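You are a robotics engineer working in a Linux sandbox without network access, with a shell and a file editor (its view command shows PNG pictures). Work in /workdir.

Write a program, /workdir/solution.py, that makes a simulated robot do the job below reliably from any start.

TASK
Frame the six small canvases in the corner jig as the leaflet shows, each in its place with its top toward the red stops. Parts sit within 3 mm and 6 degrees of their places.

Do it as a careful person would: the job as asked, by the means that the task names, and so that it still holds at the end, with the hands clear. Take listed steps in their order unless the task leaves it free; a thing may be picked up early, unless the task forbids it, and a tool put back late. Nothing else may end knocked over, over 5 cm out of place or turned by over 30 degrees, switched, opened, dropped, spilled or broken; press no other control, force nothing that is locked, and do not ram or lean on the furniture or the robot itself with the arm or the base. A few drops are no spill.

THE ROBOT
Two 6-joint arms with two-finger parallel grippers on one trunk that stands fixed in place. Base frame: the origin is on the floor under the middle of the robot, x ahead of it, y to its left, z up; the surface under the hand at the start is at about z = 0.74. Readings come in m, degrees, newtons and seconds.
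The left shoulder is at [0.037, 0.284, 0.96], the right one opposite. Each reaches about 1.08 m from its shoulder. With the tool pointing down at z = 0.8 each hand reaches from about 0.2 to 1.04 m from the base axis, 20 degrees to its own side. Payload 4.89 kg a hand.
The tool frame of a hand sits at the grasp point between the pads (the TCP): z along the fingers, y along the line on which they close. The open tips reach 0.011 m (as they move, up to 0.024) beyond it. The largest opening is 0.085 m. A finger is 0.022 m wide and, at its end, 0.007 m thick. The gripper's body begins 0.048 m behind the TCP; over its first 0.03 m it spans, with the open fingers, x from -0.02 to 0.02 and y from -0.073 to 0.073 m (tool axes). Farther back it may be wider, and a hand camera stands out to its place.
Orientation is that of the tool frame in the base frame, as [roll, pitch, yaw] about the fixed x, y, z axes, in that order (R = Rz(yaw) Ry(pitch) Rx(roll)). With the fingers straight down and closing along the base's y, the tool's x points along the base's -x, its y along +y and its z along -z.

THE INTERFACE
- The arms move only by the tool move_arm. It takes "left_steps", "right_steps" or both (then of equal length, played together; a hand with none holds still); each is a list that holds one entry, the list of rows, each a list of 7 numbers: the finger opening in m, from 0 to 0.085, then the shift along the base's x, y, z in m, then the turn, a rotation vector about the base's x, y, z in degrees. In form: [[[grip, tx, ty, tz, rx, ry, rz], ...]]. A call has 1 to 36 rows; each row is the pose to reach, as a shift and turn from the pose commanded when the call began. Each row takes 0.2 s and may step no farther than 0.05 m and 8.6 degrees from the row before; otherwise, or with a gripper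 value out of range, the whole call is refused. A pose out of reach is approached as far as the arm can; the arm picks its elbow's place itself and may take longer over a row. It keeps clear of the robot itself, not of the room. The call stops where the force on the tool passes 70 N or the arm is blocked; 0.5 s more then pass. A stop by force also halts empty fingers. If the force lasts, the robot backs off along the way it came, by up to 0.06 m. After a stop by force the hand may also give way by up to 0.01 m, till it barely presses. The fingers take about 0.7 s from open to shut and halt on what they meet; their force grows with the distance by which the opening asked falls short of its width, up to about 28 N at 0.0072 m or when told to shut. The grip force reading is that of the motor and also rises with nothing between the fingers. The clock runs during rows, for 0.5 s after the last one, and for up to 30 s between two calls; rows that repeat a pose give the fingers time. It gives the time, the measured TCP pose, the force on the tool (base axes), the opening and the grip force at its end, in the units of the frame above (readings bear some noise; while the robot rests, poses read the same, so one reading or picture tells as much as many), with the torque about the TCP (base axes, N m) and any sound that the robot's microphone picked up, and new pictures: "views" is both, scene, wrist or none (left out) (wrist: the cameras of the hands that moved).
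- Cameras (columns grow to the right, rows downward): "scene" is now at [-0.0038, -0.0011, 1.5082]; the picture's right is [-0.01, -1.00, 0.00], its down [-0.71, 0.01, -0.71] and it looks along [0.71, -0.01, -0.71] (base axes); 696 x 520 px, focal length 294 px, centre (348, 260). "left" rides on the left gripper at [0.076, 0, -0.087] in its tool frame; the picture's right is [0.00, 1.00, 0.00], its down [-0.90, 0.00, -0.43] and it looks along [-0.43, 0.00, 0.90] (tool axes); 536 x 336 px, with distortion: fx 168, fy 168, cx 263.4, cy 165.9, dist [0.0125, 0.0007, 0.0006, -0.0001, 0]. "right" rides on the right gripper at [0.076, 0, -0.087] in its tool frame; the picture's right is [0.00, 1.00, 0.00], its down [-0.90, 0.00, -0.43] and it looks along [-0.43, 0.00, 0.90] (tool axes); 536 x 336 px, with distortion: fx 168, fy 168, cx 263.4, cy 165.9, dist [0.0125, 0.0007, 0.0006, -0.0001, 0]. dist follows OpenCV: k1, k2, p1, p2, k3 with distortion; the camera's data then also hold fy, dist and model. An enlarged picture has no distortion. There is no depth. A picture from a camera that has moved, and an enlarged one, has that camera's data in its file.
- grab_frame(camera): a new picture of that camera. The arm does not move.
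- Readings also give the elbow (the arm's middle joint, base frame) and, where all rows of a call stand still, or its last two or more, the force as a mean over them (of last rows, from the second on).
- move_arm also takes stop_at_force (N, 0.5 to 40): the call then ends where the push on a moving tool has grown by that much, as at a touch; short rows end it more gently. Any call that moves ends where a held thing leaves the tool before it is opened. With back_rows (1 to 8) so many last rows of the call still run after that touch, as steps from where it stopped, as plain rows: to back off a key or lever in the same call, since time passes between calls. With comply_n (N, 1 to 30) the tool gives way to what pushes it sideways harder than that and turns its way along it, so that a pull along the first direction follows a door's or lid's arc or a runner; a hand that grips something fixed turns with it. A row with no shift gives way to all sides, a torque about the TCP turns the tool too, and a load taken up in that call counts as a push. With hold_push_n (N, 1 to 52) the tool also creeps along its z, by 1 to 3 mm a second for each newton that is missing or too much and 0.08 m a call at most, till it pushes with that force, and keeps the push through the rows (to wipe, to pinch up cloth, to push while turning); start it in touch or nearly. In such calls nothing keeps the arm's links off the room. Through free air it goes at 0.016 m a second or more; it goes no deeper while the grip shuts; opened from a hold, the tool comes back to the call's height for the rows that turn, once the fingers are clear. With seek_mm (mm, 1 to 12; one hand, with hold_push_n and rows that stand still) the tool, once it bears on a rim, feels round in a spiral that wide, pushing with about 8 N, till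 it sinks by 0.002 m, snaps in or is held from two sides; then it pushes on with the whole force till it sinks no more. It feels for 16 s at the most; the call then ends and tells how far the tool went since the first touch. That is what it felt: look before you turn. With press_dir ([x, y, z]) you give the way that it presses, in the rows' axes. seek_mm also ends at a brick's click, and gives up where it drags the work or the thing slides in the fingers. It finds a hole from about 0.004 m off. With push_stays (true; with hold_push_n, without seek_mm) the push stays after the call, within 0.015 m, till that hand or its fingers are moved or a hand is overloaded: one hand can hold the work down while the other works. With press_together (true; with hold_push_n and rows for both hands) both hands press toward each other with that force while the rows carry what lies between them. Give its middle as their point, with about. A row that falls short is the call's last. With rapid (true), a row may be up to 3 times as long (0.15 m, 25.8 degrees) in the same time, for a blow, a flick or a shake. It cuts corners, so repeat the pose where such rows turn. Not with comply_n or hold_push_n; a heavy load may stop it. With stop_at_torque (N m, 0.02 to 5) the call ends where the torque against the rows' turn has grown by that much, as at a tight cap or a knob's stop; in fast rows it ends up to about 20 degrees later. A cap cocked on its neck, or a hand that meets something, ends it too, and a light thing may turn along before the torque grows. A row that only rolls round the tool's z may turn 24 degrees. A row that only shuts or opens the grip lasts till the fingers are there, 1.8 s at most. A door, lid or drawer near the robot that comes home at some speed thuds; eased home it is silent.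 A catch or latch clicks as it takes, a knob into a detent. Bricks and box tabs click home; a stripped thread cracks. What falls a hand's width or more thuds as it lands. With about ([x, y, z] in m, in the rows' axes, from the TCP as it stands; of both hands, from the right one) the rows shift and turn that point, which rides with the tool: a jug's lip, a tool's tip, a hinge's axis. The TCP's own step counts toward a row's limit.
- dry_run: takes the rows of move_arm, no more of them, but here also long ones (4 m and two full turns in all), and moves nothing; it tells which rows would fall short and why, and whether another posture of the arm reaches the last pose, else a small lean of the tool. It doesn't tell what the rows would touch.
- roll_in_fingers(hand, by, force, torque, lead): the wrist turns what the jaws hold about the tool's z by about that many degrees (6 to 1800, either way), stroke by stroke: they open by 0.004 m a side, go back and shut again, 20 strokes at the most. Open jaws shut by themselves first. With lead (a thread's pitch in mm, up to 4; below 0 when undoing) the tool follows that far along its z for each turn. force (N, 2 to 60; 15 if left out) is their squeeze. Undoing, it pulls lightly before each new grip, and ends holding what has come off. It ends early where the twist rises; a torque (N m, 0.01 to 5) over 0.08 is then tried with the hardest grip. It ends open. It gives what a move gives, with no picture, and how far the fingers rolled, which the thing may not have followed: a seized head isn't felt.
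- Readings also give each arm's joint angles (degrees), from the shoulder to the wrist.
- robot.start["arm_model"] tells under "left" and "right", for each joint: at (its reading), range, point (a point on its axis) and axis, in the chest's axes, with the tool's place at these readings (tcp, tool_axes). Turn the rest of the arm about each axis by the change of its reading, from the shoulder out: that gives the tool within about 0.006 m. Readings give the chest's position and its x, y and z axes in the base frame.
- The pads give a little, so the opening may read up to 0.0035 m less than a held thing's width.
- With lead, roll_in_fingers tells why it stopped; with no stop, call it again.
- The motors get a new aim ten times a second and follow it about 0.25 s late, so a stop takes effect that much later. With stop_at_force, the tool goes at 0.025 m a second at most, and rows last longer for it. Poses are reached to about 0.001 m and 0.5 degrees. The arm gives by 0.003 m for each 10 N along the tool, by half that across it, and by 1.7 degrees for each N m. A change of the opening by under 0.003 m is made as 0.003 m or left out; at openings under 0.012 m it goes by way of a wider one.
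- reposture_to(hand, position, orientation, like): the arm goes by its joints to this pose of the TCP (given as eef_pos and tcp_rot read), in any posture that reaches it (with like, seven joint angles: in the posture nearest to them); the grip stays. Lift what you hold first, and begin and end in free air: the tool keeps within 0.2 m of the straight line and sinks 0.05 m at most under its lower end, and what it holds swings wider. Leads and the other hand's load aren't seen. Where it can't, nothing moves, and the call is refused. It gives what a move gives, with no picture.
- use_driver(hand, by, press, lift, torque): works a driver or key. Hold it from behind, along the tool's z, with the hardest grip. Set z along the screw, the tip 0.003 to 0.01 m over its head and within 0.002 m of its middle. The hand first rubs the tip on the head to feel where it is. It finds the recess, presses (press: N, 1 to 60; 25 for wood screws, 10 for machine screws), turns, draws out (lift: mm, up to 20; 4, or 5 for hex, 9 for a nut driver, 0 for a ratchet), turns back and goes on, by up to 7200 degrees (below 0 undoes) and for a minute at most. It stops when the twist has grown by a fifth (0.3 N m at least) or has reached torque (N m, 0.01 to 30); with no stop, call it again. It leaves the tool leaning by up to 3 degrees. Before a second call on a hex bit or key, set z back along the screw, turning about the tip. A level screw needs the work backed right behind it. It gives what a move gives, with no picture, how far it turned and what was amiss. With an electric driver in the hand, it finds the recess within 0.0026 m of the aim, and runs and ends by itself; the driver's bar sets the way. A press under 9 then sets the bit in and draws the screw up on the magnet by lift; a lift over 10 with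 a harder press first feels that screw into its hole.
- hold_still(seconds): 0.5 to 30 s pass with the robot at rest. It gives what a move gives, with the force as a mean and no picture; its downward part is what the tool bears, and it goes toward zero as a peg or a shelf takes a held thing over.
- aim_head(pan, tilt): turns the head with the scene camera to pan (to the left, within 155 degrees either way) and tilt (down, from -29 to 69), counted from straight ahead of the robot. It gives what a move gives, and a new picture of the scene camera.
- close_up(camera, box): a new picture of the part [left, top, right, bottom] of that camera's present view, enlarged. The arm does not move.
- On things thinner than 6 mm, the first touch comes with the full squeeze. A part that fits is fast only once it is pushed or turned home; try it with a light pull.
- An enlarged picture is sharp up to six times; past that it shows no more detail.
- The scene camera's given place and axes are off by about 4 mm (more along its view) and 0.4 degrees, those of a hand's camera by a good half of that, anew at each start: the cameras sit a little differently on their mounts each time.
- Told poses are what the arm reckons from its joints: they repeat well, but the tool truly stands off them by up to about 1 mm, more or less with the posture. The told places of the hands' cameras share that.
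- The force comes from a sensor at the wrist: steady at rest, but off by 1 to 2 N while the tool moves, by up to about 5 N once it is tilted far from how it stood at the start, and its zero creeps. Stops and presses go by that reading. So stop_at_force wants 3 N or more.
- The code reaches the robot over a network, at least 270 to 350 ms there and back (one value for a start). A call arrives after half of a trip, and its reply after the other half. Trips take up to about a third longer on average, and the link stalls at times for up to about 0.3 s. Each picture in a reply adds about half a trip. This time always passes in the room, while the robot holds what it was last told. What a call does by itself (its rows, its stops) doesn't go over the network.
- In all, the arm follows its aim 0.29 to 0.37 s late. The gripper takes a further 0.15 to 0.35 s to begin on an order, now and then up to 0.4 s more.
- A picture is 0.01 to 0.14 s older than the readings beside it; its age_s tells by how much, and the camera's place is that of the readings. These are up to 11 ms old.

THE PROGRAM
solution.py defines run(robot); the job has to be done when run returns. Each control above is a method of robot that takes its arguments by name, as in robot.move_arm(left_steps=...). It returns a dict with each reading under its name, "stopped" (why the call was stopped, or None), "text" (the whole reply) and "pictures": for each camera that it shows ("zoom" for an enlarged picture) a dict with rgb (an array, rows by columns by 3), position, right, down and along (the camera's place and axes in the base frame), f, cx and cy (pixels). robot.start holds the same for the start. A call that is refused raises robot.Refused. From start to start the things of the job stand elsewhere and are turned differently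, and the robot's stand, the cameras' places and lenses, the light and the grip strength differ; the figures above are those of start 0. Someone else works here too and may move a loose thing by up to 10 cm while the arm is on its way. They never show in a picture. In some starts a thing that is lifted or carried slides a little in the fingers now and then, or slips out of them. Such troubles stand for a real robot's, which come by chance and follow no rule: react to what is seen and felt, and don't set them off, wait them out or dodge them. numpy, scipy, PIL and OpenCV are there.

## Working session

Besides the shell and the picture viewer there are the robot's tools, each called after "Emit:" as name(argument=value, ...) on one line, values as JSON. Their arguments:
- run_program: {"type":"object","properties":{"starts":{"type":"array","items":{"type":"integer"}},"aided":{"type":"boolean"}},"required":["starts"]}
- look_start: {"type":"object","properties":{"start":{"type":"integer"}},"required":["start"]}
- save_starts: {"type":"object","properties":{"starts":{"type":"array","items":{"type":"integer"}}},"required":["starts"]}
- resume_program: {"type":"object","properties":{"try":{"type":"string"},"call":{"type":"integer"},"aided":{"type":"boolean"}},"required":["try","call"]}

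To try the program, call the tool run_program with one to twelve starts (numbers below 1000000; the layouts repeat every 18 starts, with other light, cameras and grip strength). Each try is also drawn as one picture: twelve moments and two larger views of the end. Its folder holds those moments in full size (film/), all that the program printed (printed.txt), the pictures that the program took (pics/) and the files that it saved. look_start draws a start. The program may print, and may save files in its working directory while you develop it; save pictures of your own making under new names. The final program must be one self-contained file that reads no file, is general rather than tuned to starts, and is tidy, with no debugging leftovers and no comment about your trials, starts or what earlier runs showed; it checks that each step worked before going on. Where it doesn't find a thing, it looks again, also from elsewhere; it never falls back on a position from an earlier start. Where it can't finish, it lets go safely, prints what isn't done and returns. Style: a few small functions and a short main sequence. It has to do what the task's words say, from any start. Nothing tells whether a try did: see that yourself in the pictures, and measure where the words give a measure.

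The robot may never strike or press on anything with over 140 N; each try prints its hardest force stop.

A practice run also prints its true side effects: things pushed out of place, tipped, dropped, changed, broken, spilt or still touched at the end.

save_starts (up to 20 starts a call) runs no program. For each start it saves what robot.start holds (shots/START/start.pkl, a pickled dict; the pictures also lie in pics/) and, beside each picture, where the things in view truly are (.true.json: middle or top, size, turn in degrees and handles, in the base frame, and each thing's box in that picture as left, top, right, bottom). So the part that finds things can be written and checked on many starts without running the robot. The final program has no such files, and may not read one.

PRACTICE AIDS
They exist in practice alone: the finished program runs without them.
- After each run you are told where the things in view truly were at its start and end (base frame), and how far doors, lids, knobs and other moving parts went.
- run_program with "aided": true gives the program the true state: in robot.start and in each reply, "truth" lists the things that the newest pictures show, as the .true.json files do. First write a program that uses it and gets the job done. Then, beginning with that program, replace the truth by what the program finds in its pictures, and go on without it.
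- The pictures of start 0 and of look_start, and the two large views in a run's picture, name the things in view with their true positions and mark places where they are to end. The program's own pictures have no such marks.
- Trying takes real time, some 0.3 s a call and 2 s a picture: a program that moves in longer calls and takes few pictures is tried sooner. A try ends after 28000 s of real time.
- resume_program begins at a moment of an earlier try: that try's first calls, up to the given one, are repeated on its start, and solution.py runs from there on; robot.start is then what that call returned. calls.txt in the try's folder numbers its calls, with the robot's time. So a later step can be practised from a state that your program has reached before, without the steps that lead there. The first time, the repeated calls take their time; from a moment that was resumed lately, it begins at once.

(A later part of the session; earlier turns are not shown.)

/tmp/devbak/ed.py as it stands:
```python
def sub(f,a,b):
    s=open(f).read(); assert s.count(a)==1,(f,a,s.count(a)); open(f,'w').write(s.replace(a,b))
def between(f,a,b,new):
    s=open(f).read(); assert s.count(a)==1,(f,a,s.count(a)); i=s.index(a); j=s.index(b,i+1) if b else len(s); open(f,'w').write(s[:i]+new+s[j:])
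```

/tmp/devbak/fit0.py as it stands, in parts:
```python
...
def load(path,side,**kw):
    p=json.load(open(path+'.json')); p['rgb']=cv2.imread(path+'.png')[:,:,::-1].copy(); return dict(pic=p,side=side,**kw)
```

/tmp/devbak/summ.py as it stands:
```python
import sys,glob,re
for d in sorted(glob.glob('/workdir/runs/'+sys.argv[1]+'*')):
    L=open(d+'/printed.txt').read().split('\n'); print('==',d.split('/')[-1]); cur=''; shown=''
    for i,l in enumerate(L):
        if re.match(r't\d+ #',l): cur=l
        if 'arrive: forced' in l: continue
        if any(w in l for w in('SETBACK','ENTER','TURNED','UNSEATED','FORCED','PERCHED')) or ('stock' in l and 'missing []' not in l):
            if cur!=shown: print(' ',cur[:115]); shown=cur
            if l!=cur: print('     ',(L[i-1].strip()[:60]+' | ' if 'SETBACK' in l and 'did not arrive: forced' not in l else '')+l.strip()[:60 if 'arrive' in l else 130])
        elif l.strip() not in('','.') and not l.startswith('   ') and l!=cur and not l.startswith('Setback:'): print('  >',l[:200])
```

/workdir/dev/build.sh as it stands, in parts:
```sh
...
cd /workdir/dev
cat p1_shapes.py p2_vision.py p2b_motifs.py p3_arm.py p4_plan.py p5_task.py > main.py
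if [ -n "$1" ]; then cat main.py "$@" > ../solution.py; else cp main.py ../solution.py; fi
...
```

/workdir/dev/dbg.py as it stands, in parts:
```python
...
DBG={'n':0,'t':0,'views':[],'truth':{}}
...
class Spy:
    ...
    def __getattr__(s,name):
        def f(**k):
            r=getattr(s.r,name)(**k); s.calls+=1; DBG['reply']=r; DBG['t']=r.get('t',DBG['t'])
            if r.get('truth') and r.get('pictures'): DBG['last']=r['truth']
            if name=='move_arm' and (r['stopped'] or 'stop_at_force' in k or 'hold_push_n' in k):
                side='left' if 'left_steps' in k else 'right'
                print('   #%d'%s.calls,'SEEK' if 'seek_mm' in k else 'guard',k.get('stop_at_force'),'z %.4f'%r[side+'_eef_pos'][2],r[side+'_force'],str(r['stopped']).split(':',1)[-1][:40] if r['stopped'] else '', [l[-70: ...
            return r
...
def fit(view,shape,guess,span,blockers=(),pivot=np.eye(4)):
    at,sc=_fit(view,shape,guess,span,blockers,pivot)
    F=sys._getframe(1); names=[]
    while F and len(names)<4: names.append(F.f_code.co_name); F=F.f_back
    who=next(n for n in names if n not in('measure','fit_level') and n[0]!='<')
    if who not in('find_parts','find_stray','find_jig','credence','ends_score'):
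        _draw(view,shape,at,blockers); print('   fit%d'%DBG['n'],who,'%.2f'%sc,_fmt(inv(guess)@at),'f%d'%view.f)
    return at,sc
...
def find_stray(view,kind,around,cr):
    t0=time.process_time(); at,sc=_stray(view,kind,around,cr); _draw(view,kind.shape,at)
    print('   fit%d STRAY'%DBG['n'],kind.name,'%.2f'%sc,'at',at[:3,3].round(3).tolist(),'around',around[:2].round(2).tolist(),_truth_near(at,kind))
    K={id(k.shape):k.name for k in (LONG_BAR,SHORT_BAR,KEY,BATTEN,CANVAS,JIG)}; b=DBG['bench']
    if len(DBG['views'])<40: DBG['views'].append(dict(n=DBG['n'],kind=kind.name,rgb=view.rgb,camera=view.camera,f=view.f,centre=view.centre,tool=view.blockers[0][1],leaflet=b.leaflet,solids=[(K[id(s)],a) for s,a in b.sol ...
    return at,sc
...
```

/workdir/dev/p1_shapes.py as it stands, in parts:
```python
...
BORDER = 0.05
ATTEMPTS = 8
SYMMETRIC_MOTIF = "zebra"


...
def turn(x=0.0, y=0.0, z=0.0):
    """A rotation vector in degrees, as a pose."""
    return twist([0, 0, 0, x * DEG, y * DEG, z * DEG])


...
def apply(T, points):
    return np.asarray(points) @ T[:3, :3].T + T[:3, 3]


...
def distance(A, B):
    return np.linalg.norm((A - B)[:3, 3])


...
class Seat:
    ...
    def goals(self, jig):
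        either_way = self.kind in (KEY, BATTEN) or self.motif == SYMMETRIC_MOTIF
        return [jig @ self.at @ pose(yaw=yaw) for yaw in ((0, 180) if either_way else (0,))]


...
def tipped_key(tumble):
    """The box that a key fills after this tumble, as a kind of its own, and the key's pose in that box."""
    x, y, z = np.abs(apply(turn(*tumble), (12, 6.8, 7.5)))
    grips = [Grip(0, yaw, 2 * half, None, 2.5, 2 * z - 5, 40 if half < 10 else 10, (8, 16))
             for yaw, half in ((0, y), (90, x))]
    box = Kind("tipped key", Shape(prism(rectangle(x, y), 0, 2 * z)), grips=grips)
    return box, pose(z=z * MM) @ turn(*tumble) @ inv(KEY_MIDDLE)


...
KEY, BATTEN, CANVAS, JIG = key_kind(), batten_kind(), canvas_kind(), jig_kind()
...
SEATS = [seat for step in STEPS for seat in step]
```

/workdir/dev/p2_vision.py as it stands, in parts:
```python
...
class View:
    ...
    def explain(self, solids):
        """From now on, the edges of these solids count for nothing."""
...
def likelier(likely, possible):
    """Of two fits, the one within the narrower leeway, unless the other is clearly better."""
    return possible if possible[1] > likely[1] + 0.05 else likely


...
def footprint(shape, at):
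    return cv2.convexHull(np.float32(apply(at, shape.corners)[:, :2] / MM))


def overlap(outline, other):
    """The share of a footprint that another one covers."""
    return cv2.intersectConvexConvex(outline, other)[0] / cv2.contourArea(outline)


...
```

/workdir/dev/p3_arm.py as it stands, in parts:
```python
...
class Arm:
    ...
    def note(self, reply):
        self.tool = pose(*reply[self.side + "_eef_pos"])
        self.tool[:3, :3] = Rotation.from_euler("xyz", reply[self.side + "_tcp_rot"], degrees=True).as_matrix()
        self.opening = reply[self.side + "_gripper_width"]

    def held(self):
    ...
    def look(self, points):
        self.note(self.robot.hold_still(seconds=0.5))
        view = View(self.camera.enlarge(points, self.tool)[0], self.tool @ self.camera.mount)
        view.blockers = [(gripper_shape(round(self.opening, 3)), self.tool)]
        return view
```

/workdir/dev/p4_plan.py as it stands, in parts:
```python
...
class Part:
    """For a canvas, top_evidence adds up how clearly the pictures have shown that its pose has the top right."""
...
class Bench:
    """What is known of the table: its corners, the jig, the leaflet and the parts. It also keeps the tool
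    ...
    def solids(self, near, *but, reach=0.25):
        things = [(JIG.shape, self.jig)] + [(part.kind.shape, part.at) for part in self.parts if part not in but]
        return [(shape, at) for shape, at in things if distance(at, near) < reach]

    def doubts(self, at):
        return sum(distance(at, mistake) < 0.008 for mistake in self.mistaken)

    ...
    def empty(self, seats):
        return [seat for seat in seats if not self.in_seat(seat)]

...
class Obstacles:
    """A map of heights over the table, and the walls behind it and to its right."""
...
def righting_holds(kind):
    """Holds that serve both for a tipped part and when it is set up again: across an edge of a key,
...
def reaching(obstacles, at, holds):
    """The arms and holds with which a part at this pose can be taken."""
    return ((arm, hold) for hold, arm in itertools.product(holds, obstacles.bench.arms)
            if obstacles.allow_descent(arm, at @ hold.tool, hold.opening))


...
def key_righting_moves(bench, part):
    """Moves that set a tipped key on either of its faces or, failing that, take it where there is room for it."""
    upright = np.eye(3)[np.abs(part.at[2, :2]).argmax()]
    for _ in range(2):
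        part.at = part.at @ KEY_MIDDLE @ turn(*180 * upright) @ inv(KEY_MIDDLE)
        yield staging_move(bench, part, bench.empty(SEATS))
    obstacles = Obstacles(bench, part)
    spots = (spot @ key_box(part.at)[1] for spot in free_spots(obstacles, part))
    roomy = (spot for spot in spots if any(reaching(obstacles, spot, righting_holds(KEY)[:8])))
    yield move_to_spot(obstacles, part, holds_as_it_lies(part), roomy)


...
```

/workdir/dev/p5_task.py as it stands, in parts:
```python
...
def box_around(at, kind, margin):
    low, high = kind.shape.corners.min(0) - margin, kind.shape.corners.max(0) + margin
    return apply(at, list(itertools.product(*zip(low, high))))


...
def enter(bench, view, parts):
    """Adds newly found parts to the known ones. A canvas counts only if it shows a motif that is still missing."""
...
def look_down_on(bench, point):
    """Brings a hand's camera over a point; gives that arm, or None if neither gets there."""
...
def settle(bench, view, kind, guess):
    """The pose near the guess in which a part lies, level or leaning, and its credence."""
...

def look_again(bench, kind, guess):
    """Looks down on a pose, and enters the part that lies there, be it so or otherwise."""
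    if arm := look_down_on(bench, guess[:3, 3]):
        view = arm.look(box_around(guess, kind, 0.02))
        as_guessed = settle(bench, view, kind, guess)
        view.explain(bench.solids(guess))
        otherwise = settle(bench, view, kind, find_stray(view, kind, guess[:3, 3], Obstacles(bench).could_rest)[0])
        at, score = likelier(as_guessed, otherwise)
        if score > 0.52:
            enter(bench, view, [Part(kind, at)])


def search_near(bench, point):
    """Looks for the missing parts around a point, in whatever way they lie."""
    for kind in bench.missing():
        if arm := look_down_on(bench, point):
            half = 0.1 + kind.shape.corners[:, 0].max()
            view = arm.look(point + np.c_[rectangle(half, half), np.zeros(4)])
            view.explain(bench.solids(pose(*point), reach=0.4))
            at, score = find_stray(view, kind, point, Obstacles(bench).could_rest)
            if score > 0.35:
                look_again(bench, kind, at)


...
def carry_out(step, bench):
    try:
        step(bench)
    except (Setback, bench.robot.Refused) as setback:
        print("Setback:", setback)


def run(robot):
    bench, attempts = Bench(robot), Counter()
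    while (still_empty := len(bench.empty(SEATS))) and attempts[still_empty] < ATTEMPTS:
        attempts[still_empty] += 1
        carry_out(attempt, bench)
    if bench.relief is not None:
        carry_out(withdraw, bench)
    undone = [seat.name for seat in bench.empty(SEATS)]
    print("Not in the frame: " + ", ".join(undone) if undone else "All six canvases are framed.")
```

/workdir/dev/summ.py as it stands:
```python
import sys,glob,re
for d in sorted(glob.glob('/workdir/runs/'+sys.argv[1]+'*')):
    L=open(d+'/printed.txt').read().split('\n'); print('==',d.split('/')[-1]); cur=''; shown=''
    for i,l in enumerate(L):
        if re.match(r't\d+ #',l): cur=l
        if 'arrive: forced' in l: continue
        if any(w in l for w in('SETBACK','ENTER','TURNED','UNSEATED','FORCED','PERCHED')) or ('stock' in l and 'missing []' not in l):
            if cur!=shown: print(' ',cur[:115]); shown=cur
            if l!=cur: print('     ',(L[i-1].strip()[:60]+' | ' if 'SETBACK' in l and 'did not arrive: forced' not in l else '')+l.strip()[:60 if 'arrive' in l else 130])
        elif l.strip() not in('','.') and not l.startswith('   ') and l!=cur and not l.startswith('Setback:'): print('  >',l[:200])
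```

```bash
cd /workdir/dev
python3 - <<'E'
from ed import *
between('p5_task.py','def look_again(bench, kind, guess):','def search_near(','''def look_again(bench, kind, guess):
    """Looks down on a pose and, if a part lies there, enters it in the pose that fits best from near by."""
    if arm := look_down_on(bench, guess[:3, 3]):
        view = arm.look(box_around(guess, kind, 0.02))
        at, score = settle(bench, view, kind, guess)
        if score > 0.52:
            view.explain(bench.solids(at))
            other = find_stray(view, kind, at[:3, 3], Obstacles(bench).could_rest)[0]
            if overlap(footprint(kind.shape, at), footprint(kind.shape, other)) > 0.3:
                at = likelier((at, score), settle(bench, view, kind, other))[0]
            enter(bench, view, [Part(kind, at)])


''')
sub('p4_plan.py','''    roomy = (spot for spot in spots if any(reaching(obstacles, spot, righting_holds(KEY)[:8])))''',
'''    roomy = (spot for spot in spots
             if distance(spot, part.at) > 0.02 and any(reaching(obstacles, spot, righting_holds(KEY)[:8])))''')
sub('p1_shapes.py','''ATTEMPTS = 8
''','''ATTEMPTS = 8
TIME_LIMIT = 6000
''')
sub('p3_arm.py','''        self.opening = reply[self.side + "_gripper_width"]
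''','''        self.opening, self.clock = reply[self.side + "_gripper_width"], reply["t"]
''')
between('p5_task.py','def run(robot):',None,'''def run(robot):
    bench, attempts = Bench(robot), Counter()
    while (still_empty := len(bench.empty(SEATS))) and attempts[still_empty] < ATTEMPTS and not bench.is_late():
        attempts[still_empty] += 1
        carry_out(attempt, bench)
    if bench.relief is not None:
        carry_out(withdraw, bench)
    undone = [seat.name for seat in bench.empty(SEATS)]
    print("Not in the frame: " + ", ".join(undone) if undone else "All six canvases are framed.")
''')
sub('p4_plan.py','''    def doubts(self, at):''','''    def is_late(self):
        return max(arm.clock for arm in self.arms) > TIME_LIMIT

    def doubts(self, at):''')
sub('p1_shapes.py','''    x, y, z = np.abs(apply(turn(*tumble), (12, 6.8, 7.5)))''','''    x, y, z = np.abs(apply(turn(*tumble), (12, 6.8, 7.5))).round(1)''')
sub('dbg.py','''            r=getattr(s.r,name)(**k); s.calls+=1;''','''            if DBG['t']-s.start['t']>DBG.get('cap',2600) and name!='aim_head': raise RuntimeError('time cap')
            r=getattr(s.r,name)(**k); s.calls+=1;''')
sub('dbg.py','''who=next(n for n in names if n not in('measure','fit_level') and n[0]!='<')''','''who=next(n for n in names if n not in('measure','fit_level') and n[0]!='<'); who='look_again' if who=='settle' else who''')
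E
cat > x_seed.py <<'E'

_su=set_up
def set_up(bench):
    _su(bench)
    for i in SEED:
        s=SEATS[i]; bench.parts.append(Part(s.kind,s.goals(bench.jig)[0],s,s.motif,1.0))
DBG['cap']=700
E
cat > x_s1.py <<'E'
SEED=[0,1,2,3,4,5,6]
E
./build.sh dbg.py x_seed.py x_s1.py; python3 - <<'E'
import pickle
s=pickle.load(open('/workdir/shots/0/start.pkl','rb')); print(s['t'])
E
```

```text
1555 main.py
0.0
```

Emit:
resume_program(try="039_start72", call=289, aided=true)

```text
start 72: the program ran to its end; ended at 1236 s after 278 calls; force stops 0; side effects: none; picture: runs/042_start72/film.png
truly, at the start (base frame, m): long frame bar middle [0.71, 0.083, 0.752], turned 7.0 degrees; short frame bar middle [0.673, 0.181, 0.752], turned 174.0 degrees; long frame bar middle [0.689, -0.301, 0.752], turned 0.0 degrees; short frame bar middle [0.681, -0.373, 0.752], turned 176.0 degrees; bow tie key middle [0.615, -0.209, 0.747], turned 29.0 degrees; bow tie key middle [0.993, -0.44, 0.747], turned -18.0 degrees; bow tie key middle [0.823, 0.147, 0.747], turned -176.0 degrees; bow tie key middle [0.88, 0.119, 0.747], turned -103.0 degrees; mounting batten middle [0.696, 0.382, 0.748], turned 143.0 degrees; mounting batten middle [0.717, -0.462, 0.748], turned 11.0 degrees; dandelion canvas middle [0.946, -0.51, 0.751], turned -99.0 degrees; zebra canvas middle [0.881, -0.336, 0.748], turned -103.0 degrees; ladybird canvas middle [0.976, 0.234, 0.751], turned -10.0 degrees; leopard canvas middle [0.939, 0.361, 0.748], turned 149.0 degrees; ginkgo canvas middle [0.895, -0.432, 0.748], turned -87.0 degrees; knot canvas middle [0.867, 0.262, 0.75], turned 72.0 degrees
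truly, at the end (base frame, m): long frame bar middle [0.686, -0.105, 0.761], turned -90.0 degrees; short frame bar middle [0.765, -0.2, 0.761], turned 0.0 degrees; long frame bar middle [0.844, -0.105, 0.761], turned 90.0 degrees; short frame bar middle [0.765, -0.01, 0.761], turned 180.0 degrees; bow tie key middle [0.836, -0.192, 0.756], turned -135.0 degrees; bow tie key middle [0.836, -0.018, 0.756], turned 134.0 degrees; bow tie key middle [0.695, -0.018, 0.756], turned -135.0 degrees; mounting batten middle [0.696, 0.382, 0.748], turned 143.0 degrees; mounting batten middle [0.717, -0.462, 0.748], turned 11.0 degrees; dandelion canvas middle [0.946, -0.51, 0.751], turned -99.0 degrees; zebra canvas middle [0.881, -0.336, 0.748], turned -103.0 degrees; ladybird canvas middle [0.976, 0.234, 0.751], turned -10.0 degrees; leopard canvas middle [0.939, 0.361, 0.748], turned 149.0 degrees; ginkgo canvas middle [0.895, -0.432, 0.748], turned -87.0 degrees; knot canvas middle [0.867, 0.262, 0.75], turned 72.0 degrees; framing leaflet middle [1.03, -0.104, 0.873], turned -91.0 degrees
34.0/12 tilt 0/86
   fit104 look_again 0.51 [-1.0 -1.8 -0.0|-1.4 0.9 0.8] f872
   fit105 look_again 0.18 [-0.1 0.2 1.1|0.1 0.0 -0.0] f872
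   fit106 STRAY bow tie key 0.48 at [0.943, 0.331, 0.779] around [0.93, 0.39] truth [0.695, -0.018, 0.756] off [242. 353.  21.] yaw -135.0/-15 tilt 0/101
   fit107 look_again 0.23 [-5.5 6.2 3.7|-3.3 5.4 -21.9] f666
   fit108 look_again 0.20 [0.0 1.4 -6.0|-6.4 -0.0 -0.0] f666
   fit109 STRAY bow tie key 0.33 at [0.662, 0.379, 0.764] around [0.63, 0.24] truth [0.695, -0.018, 0.756] off [-29. 403.   9.] yaw -135.0/145 tilt 0/76
   fit110 STRAY bow tie key 0.30 at [0.558, 0.125, 0.752] around [0.63, 0.09] truth [0.695, -0.018, 0.756] off [-130.  143.   -5.] yaw -135.0/177 tilt 0/99
   fit111 STRAY bow tie key 0.30 at [0.993, 0.244, 0.769] around [1.08, 0.24] truth [0.695, -0.018, 0.756] off [291. 264.  13.] yaw -135.0/76 tilt 0/90
   fit112 STRAY bow tie key 0.37 at [0.711, 0.575, 0.746] around [0.63, 0.39] truth [0.695, -0.018, 0.756] off [ 21. 588. -14.] yaw -135.0/34 tilt 0/116
   fit113 look_again 0.01 [0.0 0.2 0.0|-0.5 -0.2 -0.2] f642
   fit114 look_again 0.08 [5.5 0.1 10.5|-0.0 -3.4 0.0] f642
   fit115 STRAY bow tie key 0.27 at [1.112, 0.37, 0.746] around [1.08, 0.39] truth [0.695, -0.018, 0.756] off [424. 388.  -7.] yaw -135.0/87 tilt 0/67
   fit116 STRAY bow tie key 0.34 at [0.7, 0.015, 0.783] around [0.78, -0.06] truth [0.695, -0.018, 0.756] off [ 5. 26. 25.] yaw -135.0/0 tilt 0/110
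   fit117 STRAY bow tie key 0.39 at [0.933, 0.015, 0.76] around [0.93, -0.06] truth [0.836, -0.018, 0.756] off [97. 30. 11.] yaw 134.0/93 tilt 0/18
Traceback (most recent call last):
  File "solution.py", line 1286, in search_near
    look_again(bench, kind, at)
    ~~~~~~~~~~^^^^^^^^^^^^^^^^^
  File "solution.py", line 1267, in look_again
    view = arm.look(box_around(guess, kind, 0.02))
  File "solution.py", line 798, in look
    self.note(self.robot.hold_still(seconds=0.5))
              ~~~~~~~~~~~~~~~~~~~~~^^^^^^^^^^^^^
  File "solution.py", line 1570, in f
    if DBG['t']-s.start['t']>DBG.get('cap',2600) and name!='aim_head': raise RuntimeError('time cap')
                                                                       ^^^^^^^^^^^^^^^^^^^^^^^^^^^^^^
RuntimeError: time cap
VERDICT [('bow tie key', [0.756, -0.232, 0.761], 146.0), ('batten', [0.717, -0.462, 0.748], 11.0), ('batten', [0.717, -0.462, 0.748], 11.0), ('dandelion canvas', [0.946, -0.51, 0.751], -99.0)] worst 1.5
JIG [0.7653, -0.1058, 0.7487] -0.33 t 1235.9 cpu 229
```

```bash
cd /workdir/dev; cat build.sh; wc -l p*.py dbg.py; python3 summ.py 042 | cut -c1-175 | head -60; grep -n "STRAY\|look_again" ../runs/042_start72/printed.txt | head -20
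```

```text
#!/bin/bash
cd /workdir/dev
cat p1_shapes.py p2_vision.py p2b_motifs.py p3_arm.py p4_plan.py p5_task.py > main.py
if [ -n "$1" ]; then cat main.py "$@" > ../solution.py; else cp main.py ../solution.py; fi
python3 -m py_compile ../solution.py && wc -l main.py
  325 p1_shapes.py
  291 p2_vision.py
   51 p2b_motifs.py
  134 p3_arm.py
  364 p4_plan.py
  390 p5_task.py
  114 dbg.py
 1669 total
== 042_start72
      stock 8 missing ['bow tie key'] 0.06
      fit72 STRAY bow tie key 0.24 at [1.125, 0.441, 0.737] around | SETBACK no bow tie key was found within reach
  t1004 #186 bow tie key left from [0.838, 0.239] w 24 lean 45 skew -10 cant 10 to [0.041, 0.197] STAGE 
      fit80 sight 0.24 [9.8 -9.9 0.0|0.0 0.0 7.0] f887 | SETBACK the bow tie key is not where it was seen
      stock 8 missing ['bow tie key'] 0.05
  > Traceback (most recent call last):
  >   File "solution.py", line 1286, in search_near
  >   File "solution.py", line 1267, in look_again
  >   File "solution.py", line 798, in look
  >   File "solution.py", line 1570, in f
  > RuntimeError: time cap
  > VERDICT [('bow tie key', [0.756, -0.232, 0.761], 146.0), ('batten', [0.717, -0.462, 0.748], 11.0), ('batten', [0.717, -0.462, 0.748], 11.0), ('dandelion canvas', [0.946, -
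  > JIG [0.7653, -0.1058, 0.7487] -0.33 t 1235.9 cpu 229
15:   fit14 STRAY bow tie key 0.35 at [0.856, -0.297, 0.758] around [0.77, -0.11] truth [0.836, -0.192, 0.756] off [  18. -104.   10.] yaw -135.0/104 tilt 180/16
16:   fit15 STRAY bow tie key 0.28 at [0.816, -0.067, 0.756] around [0.78, -0.06] truth [0.836, -0.018, 0.756] off [-13. -49.   4.] yaw 134.0/90 tilt 0/63
17:   fit16 STRAY bow tie key 0.61 at [0.762, -0.24, 0.761] around [0.78, -0.21] truth [0.756, -0.232, 0.761] off [ 2. -1. -1.] yaw 146.0/-46 tilt 90/100
18:   fit17 look_again 0.78 [-0.1 -0.7 1.7|1.6 -11.0 -5.0] f665
19:   fit18 look_again 0.70 [0.0 1.3 -0.2|-0.1 -0.0 0.0] f665
20:   fit19 STRAY bow tie key 0.33 at [0.573, -0.017, 0.751] around [0.63, -0.06] truth [0.695, -0.018, 0.756] off [-130.    1.   -4.] yaw -135.0/-150 tilt 0/79
21:   fit20 STRAY bow tie key 0.38 at [0.933, 0.015, 0.756] around [0.93, -0.06] truth [0.836, -0.018, 0.756] off [97. 33.  7.] yaw 134.0/94 tilt 0/0
22:   fit21 look_again 0.32 [2.4 -4.9 1.4|-9.7 -6.7 -13.6] f716
23:   fit22 look_again 0.35 [-0.3 -2.9 -0.2|0.0 -0.0 8.5] f716
24:   fit23 STRAY bow tie key 0.25 at [0.562, -0.306, 0.739] around [0.63, -0.21] truth [0.756, -0.232, 0.761] off [-194.  -74.  -15.] yaw 146.0/80 tilt 90/0
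25:   fit24 STRAY bow tie key 0.46 at [1.022, -0.361, 0.743] around [0.93, -0.21] truth [0.836, -0.192, 0.756] off [ 189. -162.  -13.] yaw -135.0/155 tilt 180/91
26:   fit25 STRAY bow tie key 0.40 at [0.851, 0.227, 0.772] around [0.78, 0.09] truth [0.836, -0.018, 0.756] off [ 18. 252.  17.] yaw 134.0/59 tilt 0/82
27:   fit26 look_again 0.44 [2.7 -6.8 10.0|-2.2 2.2 2.1] f707
28:   fit27 look_again 0.34 [-0.2 6.1 9.7|-8.8 0.0 0.0] f707
29:   fit28 STRAY bow tie key 0.22 at [0.67, 0.004, 0.79] around [0.63, 0.09] truth [0.695, -0.018, 0.756] off [-32.  23.  31.] yaw -135.0/-33 tilt 0/111
30:   fit29 STRAY bow tie key 0.53 at [0.861, -0.331, 0.765] around [0.78, -0.36] truth [0.836, -0.192, 0.756] off [  30. -142.   12.] yaw -135.0/58 tilt 180/63
31:   fit30 look_again 0.44 [3.2 -4.0 2.5|9.6 9.9 -1.6] f650
32:   fit31 look_again 0.29 [4.0 0.1 -1.3|0.0 -3.8 -0.0] f650
33:   fit32 STRAY bow tie key 0.41 at [0.976, 0.204, 0.757] around [0.93, 0.09] truth [0.836, -0.018, 0.756] off [142. 225.   8.] yaw 134.0/58 tilt 0/24
34:   fit33 look_again 0.39 [0.5 1.0 1.2|-30.4 14.8 4.0] f628
```

```bash
cd /workdir/dev; cat p5_task.py
```

```text
# ---------------------------------------------------------------- looking

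def box_around(at, kind, margin):
    low, high = kind.shape.corners.min(0) - margin, kind.shape.corners.max(0) + margin
    return apply(at, list(itertools.product(*zip(low, high))))


def table_view(bench):
    corners = itertools.product(*zip(np.r_[bench.low - 0.03, TABLE_Z], np.r_[bench.high + 0.02, TABLE_Z + 0.03]))
    return View(stitch(bench.head.enlarge(np.array(list(corners)), tiles=3)), bench.head.mount)


def measure(view, kind, guess, span, least, blockers=()):
    at, score = fit_level(view, kind.shape, guess, span, blockers)
    if score < least:
        raise Setback(f"the {kind.name} is not seen where it should be")
    return at


def check_hand_camera(bench, arm):
    """Checks the camera by the hand's own fingers, held over the jig, and then measures the jig with it."""
    arm.move(tool_pose(apply(bench.jig, (-0.05, 0, 0.08)), 0))
    pads = Shape(*finger_pads(arm.opening), spacing=1)
    view = arm.look(apply(arm.tool, pads.corners * 1.15))
    view.blockers = []
    arm.camera.calibrate(view, pads, arm.tool, leeway(6, 6, 6, rz=0.8))
    bench.jig = measure(arm.look(box_around(bench.jig, JIG, 0.01)), JIG, bench.jig, leeway(25, 25, 1, rz=2), 0.4)
    arm.move(arm.home)


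def set_up(bench):
    """Finds the table, the jig and the leaflet, and checks the three cameras."""
    for arm in bench.arms:
        arm.move(arm.home)
    picture = bench.robot.aim_head(pan=-4, tilt=46)["pictures"]["scene"]
    bench.head = Camera(bench.robot, "scene", picture)
    bench.low, bench.high = find_table(bench.head.whole)
    overview = table_view(bench)
    bench.jig = find_jig(overview, bench.low, bench.high)
    for arm in bench.arms:
        check_hand_camera(bench, arm)
    bench.head.calibrate(overview, JIG.shape, bench.jig, leeway(0, 0, 8, 1.5, 1.5, 1.2))
    bench.low, bench.high = find_table(overview)
    behind_jig = pose(*bench.jig[:2, 3], TABLE_Z) @ pose(0.16)
    bench.leaflet = fit(View(picture, bench.head.mount), LEAFLET, behind_jig, leeway(60, 130, rz=8))[0]
    bench.relief = relief_of(bench)


def read_top(view, part):
    """Weighs which end of a canvas is its top; tells whether its pose had to be turned round."""
    if part.motif in (None, SYMMETRIC_MOTIF):
        return False
    part.top_evidence -= np.diff(likeness(view, part.at, part.motif))[0]
    if part.top_evidence > -0.01:
        return False
    part.at, part.top_evidence = part.at @ pose(yaw=180), -part.top_evidence
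    return True


def enter(bench, view, parts):
    """Adds newly found parts to the known ones. A canvas counts only if it shows a motif that is still missing."""
    canvases = [part for part in parts if part.kind is CANVAS]
    motifs = [motif for motif in MOTIFS if all(part.motif != motif for part in bench.parts)]
    scores = np.array([likeness(view, part.at, motif).max() for part in canvases for motif in motifs])
    scores = scores.reshape(len(canvases), len(motifs))
    for i, j in zip(*optimize.linear_sum_assignment(-scores)):
        if scores[i, j] > 0.2:
            canvases[i].motif = motifs[j]
            read_top(view, canvases[i])
    for part in parts:
        if part.motif or part.kind is not CANVAS:
            part.seat = next((seat for seat in bench.empty(SEATS) if seat.takes(part)
                              and any(map(part.lies_as, seat.goals(bench.jig)))), None)
            bench.parts.append(part)


def look_down_on(bench, point):
    """Brings a hand's camera over a point; gives that arm, or None if neither gets there."""
    obstacles = Obstacles(bench)
    for lean, yaw, arm in itertools.product((0, -15, -30, -45, 15), (0, 40, -40, 80, -80), bench.arms[::-1]):
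        tool = tool_pose(point, yaw, lean) @ pose(-0.045, 0, -0.12)
        if obstacles.allow(arm, tool, 0.085, 0.03) and arm.reaches(raised(tool, HOVER)):
            travel(bench, arm, tool, 0.085)
            return arm
    return None


def settle(bench, view, kind, guess):
    """The pose near the guess in which a part lies, level or leaning, and its credence."""
    obstacles, others = Obstacles(bench), bench.solids(guess)
    leaning = fit(view, kind.shape, guess, leeway(5, 5, 5, 8, 8, 6), others)
    level = fit_level(view, kind.shape, obstacles.laid_down(kind, leaning[0]), leeway(8, 8, 1, rz=6), others)
    at, score = likelier(level, leaning)
    return at, obstacles.could_rest(kind, at) * credence(view, kind, at, score) - 0.06 * bench.doubts(at)


def look_again(bench, kind, guess):
    """Looks down on a pose and, if a part lies there, enters it in the pose that fits best from near by."""
    if arm := look_down_on(bench, guess[:3, 3]):
        view = arm.look(box_around(guess, kind, 0.02))
        at, score = settle(bench, view, kind, guess)
        if score > 0.52:
            view.explain(bench.solids(at))
            other = find_stray(view, kind, at[:3, 3], Obstacles(bench).could_rest)[0]
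            if overlap(footprint(kind.shape, at), footprint(kind.shape, other)) > 0.3:
                at = likelier((at, score), settle(bench, view, kind, other))[0]
            enter(bench, view, [Part(kind, at)])


def search_near(bench, point):
    """Looks for the missing parts around a point, in whatever way they lie."""
    for kind in bench.missing():
        if arm := look_down_on(bench, point):
            half = 0.1 + kind.shape.corners[:, 0].max()
            view = arm.look(point + np.c_[rectangle(half, half), np.zeros(4)])
            view.explain(bench.solids(pose(*point), reach=0.4))
            at, score = find_stray(view, kind, point, Obstacles(bench).could_rest)
            if score > 0.35:
                look_again(bench, kind, at)


def survey(bench):
    """Finds the missing parts that the head camera shows on the table."""
    park(bench, bench.arms)
    view = table_view(bench)
    view.blockers = [(LEAFLET_SHADE, bench.leaflet)]
    finder = Finder(view, bench.low - 0.02, bench.high + 0.02)
    taken = [footprint(JIG.shape, bench.jig), footprint(LEAFLET_SHADE, bench.leaflet)]
    found = find_parts(view, finder, bench.missing(), taken)
    enter(bench, view, [Part(kind, at) for kind, at in found if not bench.doubts(at)])


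def take_stock(bench):
    """Finds the loose parts anew. What the head camera does not show, the hands' cameras look for:
    where it last lay, then where a hand last worked, and from there outward all over the table."""
    earlier, bench.parts = bench.loose(), [part for part in bench.parts if part.seat]
    survey(bench)
    for part in earlier:
        if part.kind in bench.missing() and Obstacles(bench).could_rest(part.kind, part.at):
            look_again(bench, part.kind, part.at)
    start = bench.jig[:2, 3] if bench.last_place is None else bench.last_place
    grid = itertools.product(*[np.arange(low + 0.07, high, 0.15) for low, high in zip(bench.low, bench.high)])
    for place in sorted([start, *grid], key=lambda place: np.linalg.norm(place - start)):
        search_near(bench, np.r_[place, TABLE_Z])


def sits(bench, arm, part, goal):
    """Measures a part that ought to lie at the goal; tells whether it does."""
    view, others = arm.look(box_around(goal, part.kind, 0.015)), bench.solids(goal, part)
    spans = leeway(4, 4, 1, rz=4), leeway(4, 4, 6, 3, 3, 4)
    part.at, score = likelier(*[fit(view, part.kind.shape, goal, span, others) for span in spans])
    read_top(view, part)
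    return score > 0.35 and part.lies_as(goal)


def inspect(bench):
    """Looks over the parts in the frame that nothing else pins down; those that no longer sit count as loose."""
    pinned = [support for seat in SEATS if bench.in_seat(seat) for support in seat.supports]
    parts = [part for part in bench.parts if part.seat and part.seat not in pinned]
    if parts and (arm := look_down_on(bench, apply(bench.jig, (0, 0, 0.01)))):
        view = arm.look(box_around(bench.jig, JIG, 0.01))
        jig = measure(view, JIG, bench.jig, leeway(5, 5, 1, rz=1), 0.25, bench.solids(bench.jig)[1:])
        for part in parts:
            goal = min(part.seat.goals(jig), key=lambda goal: angle_between(goal, part.at))
            shown = view.shows(apply(goal, part.kind.shape.points), bench.solids(goal, part)).mean()
            if shown > 0.6 and not sits(bench, arm, part, goal):
                part.seat = None


def measure_seat(bench, view, move, held):
    """Where the part belongs, going by how the parts that carry it lie now."""
    if not move.seat.supports:
        others = [*bench.solids(bench.jig, move.part)[1:], held]
        return measure(view, JIG, bench.jig, leeway(3, 3, 0.5, rz=0.5), 0.25, others) @ inv(bench.jig) @ move.goal
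    shifts = []
    for support in map(bench.in_seat, move.seat.supports):
        others = [*bench.solids(support.at, support, move.part), held]
        at, score = fit(view, support.kind.shape, support.at, leeway(3, 3, 0.5, rz=1), others)
        nominal = min(support.seat.goals(bench.jig), key=lambda goal: angle_between(goal, at))
        if score > 0.25:
            shifts.append(untwist(inv(move.goal) @ at @ inv(nominal) @ move.goal))
    if not shifts:
        raise Setback(f"the seat of the {move.seat.name} is not seen")
    return move.goal @ twist(np.mean(shifts, 0))


def measure_hold(arm, view):
    """Notes how the part sits in the fingers, in which it may have slid."""
    kind, in_hand = arm.load.part.kind, arm.load.in_hand
    tips = inv(in_hand) @ pose(z=tip_reach(arm.opening) - 4 * MM)
    spans = leeway(4, 1, 1, 0.5, 2, 4 if kind is KEY else 1.5), leeway(10, 1, 8, 2, 15, 4)
    at, score = likelier(*[fit(view, kind.gripped, arm.tool @ in_hand, span, pivot=tips) for span in spans])
    if score < 0.42 or is_off_lengthwise(view, kind, at):
        raise Setback(f"the {kind.name} is not seen in the fingers")
    arm.load = arm.load._replace(in_hand=inv(arm.tool) @ at)


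# ---------------------------------------------------------------- handling

def park(bench, arms):
    for arm in arms:
        if distance(arm.tool, arm.home) > 0.02:
            arm.move(*route(Obstacles(bench), arm, arm.home))


def travel(bench, arm, goal, opening=None):
    """Takes the tool to the goal, with the other arm out of the way."""
    park(bench, [other for other in bench.arms if other is not arm])
    arm.asked = opening or arm.asked
    arm.move(*route(Obstacles(bench, arm.load and arm.load.part), arm, goal))


def sight(bench, move):
    """Measures the part from above its hold; tells whether the move is still good."""
    arm, part, hold = move.arm, move.part, move.hold
    travel(bench, arm, raised(part.at @ hold.tool, HOVER), hold.opening)
    view = arm.look(box_around(part.at, part.kind, 0.012))
    span = leeway(10, 10, 1, rz=25 if part.kind is KEY else 6) if part.is_level else leeway(6, 6, 6, 6, 6, 6)
    at, score = fit_level(view, part.kind.shape, part.at, span, bench.solids(part.at, part))
    if score < (0.45 if part.is_level else 0.3) or is_off_lengthwise(view, part.kind, at):
        bench.mistaken.append(part.at)
        raise Setback(f"the {part.kind.name} is not where it was seen")
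    part.at = at
    return not read_top(view, part) and Obstacles(bench, part).allow(arm, at @ hold.tool, hold.opening, 0)


def backed_off(tool, by, across):
    """The tool moved upward along the faces that lie across this direction."""
    return pose(*unit([0, 0, 1] - across * across[2]) * by) @ tool


def take_up(bench, move):
    arm, part, hold = move.arm, move.part, move.hold
    grasp = part.at @ hold.tool
    arm.move(backed_off(grasp, 0.028, (part.at @ hold.shut)[:3, 1]))
    if arm.feel(grasp, stride=0.005, force=6):
        raise Setback("the fingers met something")
    arm.move(grasp)
    arm.load = Load(part, inv(hold.shut) @ hold.tool @ inv(arm.tool) @ part.at, hold.opening)
    arm.grip((hold.grip.width - part.kind.squeeze) * MM)
    if not hold.grip.width * MM - 0.005 < arm.opening < hold.opening - 0.004:
        let_go(arm, hold.opening)
        raise Setback(f"the {part.kind.name} was not gripped")
    arm.move(raised(arm.tool, CARRY), stride=0.008)


def let_go(arm, opening):
    arm.load = None
    arm.set_jaws(opening)
    clear = backed_off(arm.tool, HOVER / 2, arm.tool[:3, 1])
    arm.move(clear, raised(clear, HOVER / 2), stride=0.012)


def lower(bench, arm, goal):
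    """Carries the load to the goal and lowers it till it bears."""
    tool = goal @ inv(arm.load.in_hand)
    travel(bench, arm, raised(tool, CARRY))
    for _ in range(2):
        if (arm.tool - tool)[2, 3] > 4 * MM:
            arm.feel(raised(tool, -0.002), stride=0.004, force=4)


def set_down(bench, move):
    arm, part = move.arm, move.part
    lower(bench, arm, move.goal)
    part.at = Obstacles(bench, part).laid_down(part.kind, move.goal)
    let_go(arm, move.hold.opening)
    view = arm.look(box_around(part.at, part.kind, 0.015))
    span = leeway(12, 12, 1, rz=abs(move.hold.skew) + 10)
    part.at = measure(view, part.kind, part.at, span, 0.45, bench.solids(part.at, part))


def line_up(bench, move):
    """Brings the part over its seat, measures both in one picture, and gives the seat's exact pose."""
    arm, part, goal = move.arm, move.part, move.goal
    travel(bench, arm, raised(goal, HOVER) @ inv(arm.load.in_hand))
    aside, obstacles = {KEY: 0.03, CANVAS: 0.05}.get(part.kind, 0), Obstacles(bench, part)
    places = [raised(goal, 0.04) @ inv(arm.load.in_hand) @ pose(-share * aside) for share in (1, 0.6, 0.3, 0)]
    arm.move(next((tool for tool in places if obstacles.allow(arm, tool, arm.opening, 0.008)), places[-1]))
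    view = arm.look(np.vstack([box_around(goal, part.kind, 0.025), box_around(arm.held(), part.kind, 0.01)]))
    measure_hold(arm, view)
    return measure_seat(bench, view, move, (part.kind.shape, arm.held()))


def insert(arm, goal, seat):
    """Lowers the part into its seat; where it bears on a rim, it is felt into place."""
    way = [(2.5, 28), (2.5, 13.5), (0, 13)] if seat.kind is SHORT_BAR else [(0, 28), (0, 14)]
    stations = [goal @ pose(0, out * MM, up * MM) for out, up in way] + [raised(goal, seat.drop - 1.5 * MM)]
    arm.move(stations[0] @ inv(arm.load.in_hand))
    measure_hold(arm, arm.look(box_around(arm.held(), seat.kind, 0.01)))
    tools = [at @ inv(arm.load.in_hand) for at in stations]
    arm.feel(*tools[:-1], stride=0.004, force=8)
    arm.feel(tools[-1], stride=0.002, force=12)
    if 3.5 * MM < (arm.tool - tools[-1])[2, 3] < 12 * MM:
        arm.play([arm.tool] * 2, hold_push_n=8, seek_mm=3)
    if (arm.tool - tools[-1])[2, 3] > 5 * MM:
        raise Setback(f"the {seat.name} does not go in")


def press_key(arm, goal):
    """Presses a key with the shut fingers; tells whether it is home."""
    touch = tool_pose(apply(goal, (0, 0, 15 * MM + tip_reach(0))), yaw_of(arm.tool) + 180)
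    opening = arm.asked
    arm.set_jaws(0)
    arm.move(raised(touch, 0.012))
    for force in (8, 12, 16):
        arm.feel(raised(touch, -force * 0.5 * MM), stride=0.003, force=force)
        if is_home := (arm.tool - touch)[2, 3] < 2 * MM:
            break
    arm.move(raised(touch, 0.02))
    arm.asked = opening + 0.01
    arm.move(raised(touch, HOVER))
    return is_home


def put_in(bench, move):
    arm, part, seat = move.arm, move.part, move.seat
    goal = line_up(bench, move)
    insert(arm, goal, seat)
    part.at = goal
    let_go(arm, release_opening(move.hold))
    if (part.kind is KEY and not press_key(arm, goal)) or not sits(bench, arm, part, goal):
        raise Setback(f"the {seat.name} does not sit right")
    part.at, part.seat = goal, seat


def take_back(bench, arm):
    """Lowers the load where it was taken or, if there is no way, right where it is."""
    try:
        lower(bench, arm, arm.load.part.at)
    except Setback:
        arm.feel(raised(arm.tool, TABLE_Z - arm.tool[2, 3]), stride=0.005, force=4)


def withdraw(bench):
    """Takes back whatever a hand may still hold, lets go of it there, and parks both arms."""
    for arm in bench.arms:
        if arm.tool[2, 3] < TABLE_Z + 0.075:
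            arm.play(arm.path([arm.tool, raised(arm.tool, 0.03)], 0.01))
        if arm.load:
            if arm.is_holding():
                take_back(bench, arm)
            let_go(arm, arm.load.opening)
    park(bench, bench.arms)


def assemble(bench):
    """Makes move after move. Each counts as a miss until it has worked."""
    for _ in range(4 * len(SEATS)):
        if not bench.empty(SEATS):
            return
        move = next_move(bench)
        bench.misses += [move.part.at @ move.hold.tool, move.goal @ move.hold.shut]
        try:
            if sight(bench, move):
                take_up(bench, move)
                (put_in if move.seat else set_down)(bench, move)
                del bench.misses[-2:]
        finally:
            bench.last_place = move.arm.tool[:2, 3]


def attempt(bench):
    if bench.relief is None:
        set_up(bench)
    withdraw(bench)
    inspect(bench)
    take_stock(bench)
    assemble(bench)
    inspect(bench)


def carry_out(step, bench):
    try:
        step(bench)
    except (Setback, bench.robot.Refused) as setback:
        print("Setback:", setback)


def run(robot):
    bench, attempts = Bench(robot), Counter()
    while (still_empty := len(bench.empty(SEATS))) and attempts[still_empty] < ATTEMPTS and not bench.is_late():
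        attempts[still_empty] += 1
        carry_out(attempt, bench)
    if bench.relief is not None:
        carry_out(withdraw, bench)
    undone = [seat.name for seat in bench.empty(SEATS)]
    print("Not in the frame: " + ", ".join(undone) if undone else "All six canvases are framed.")
```

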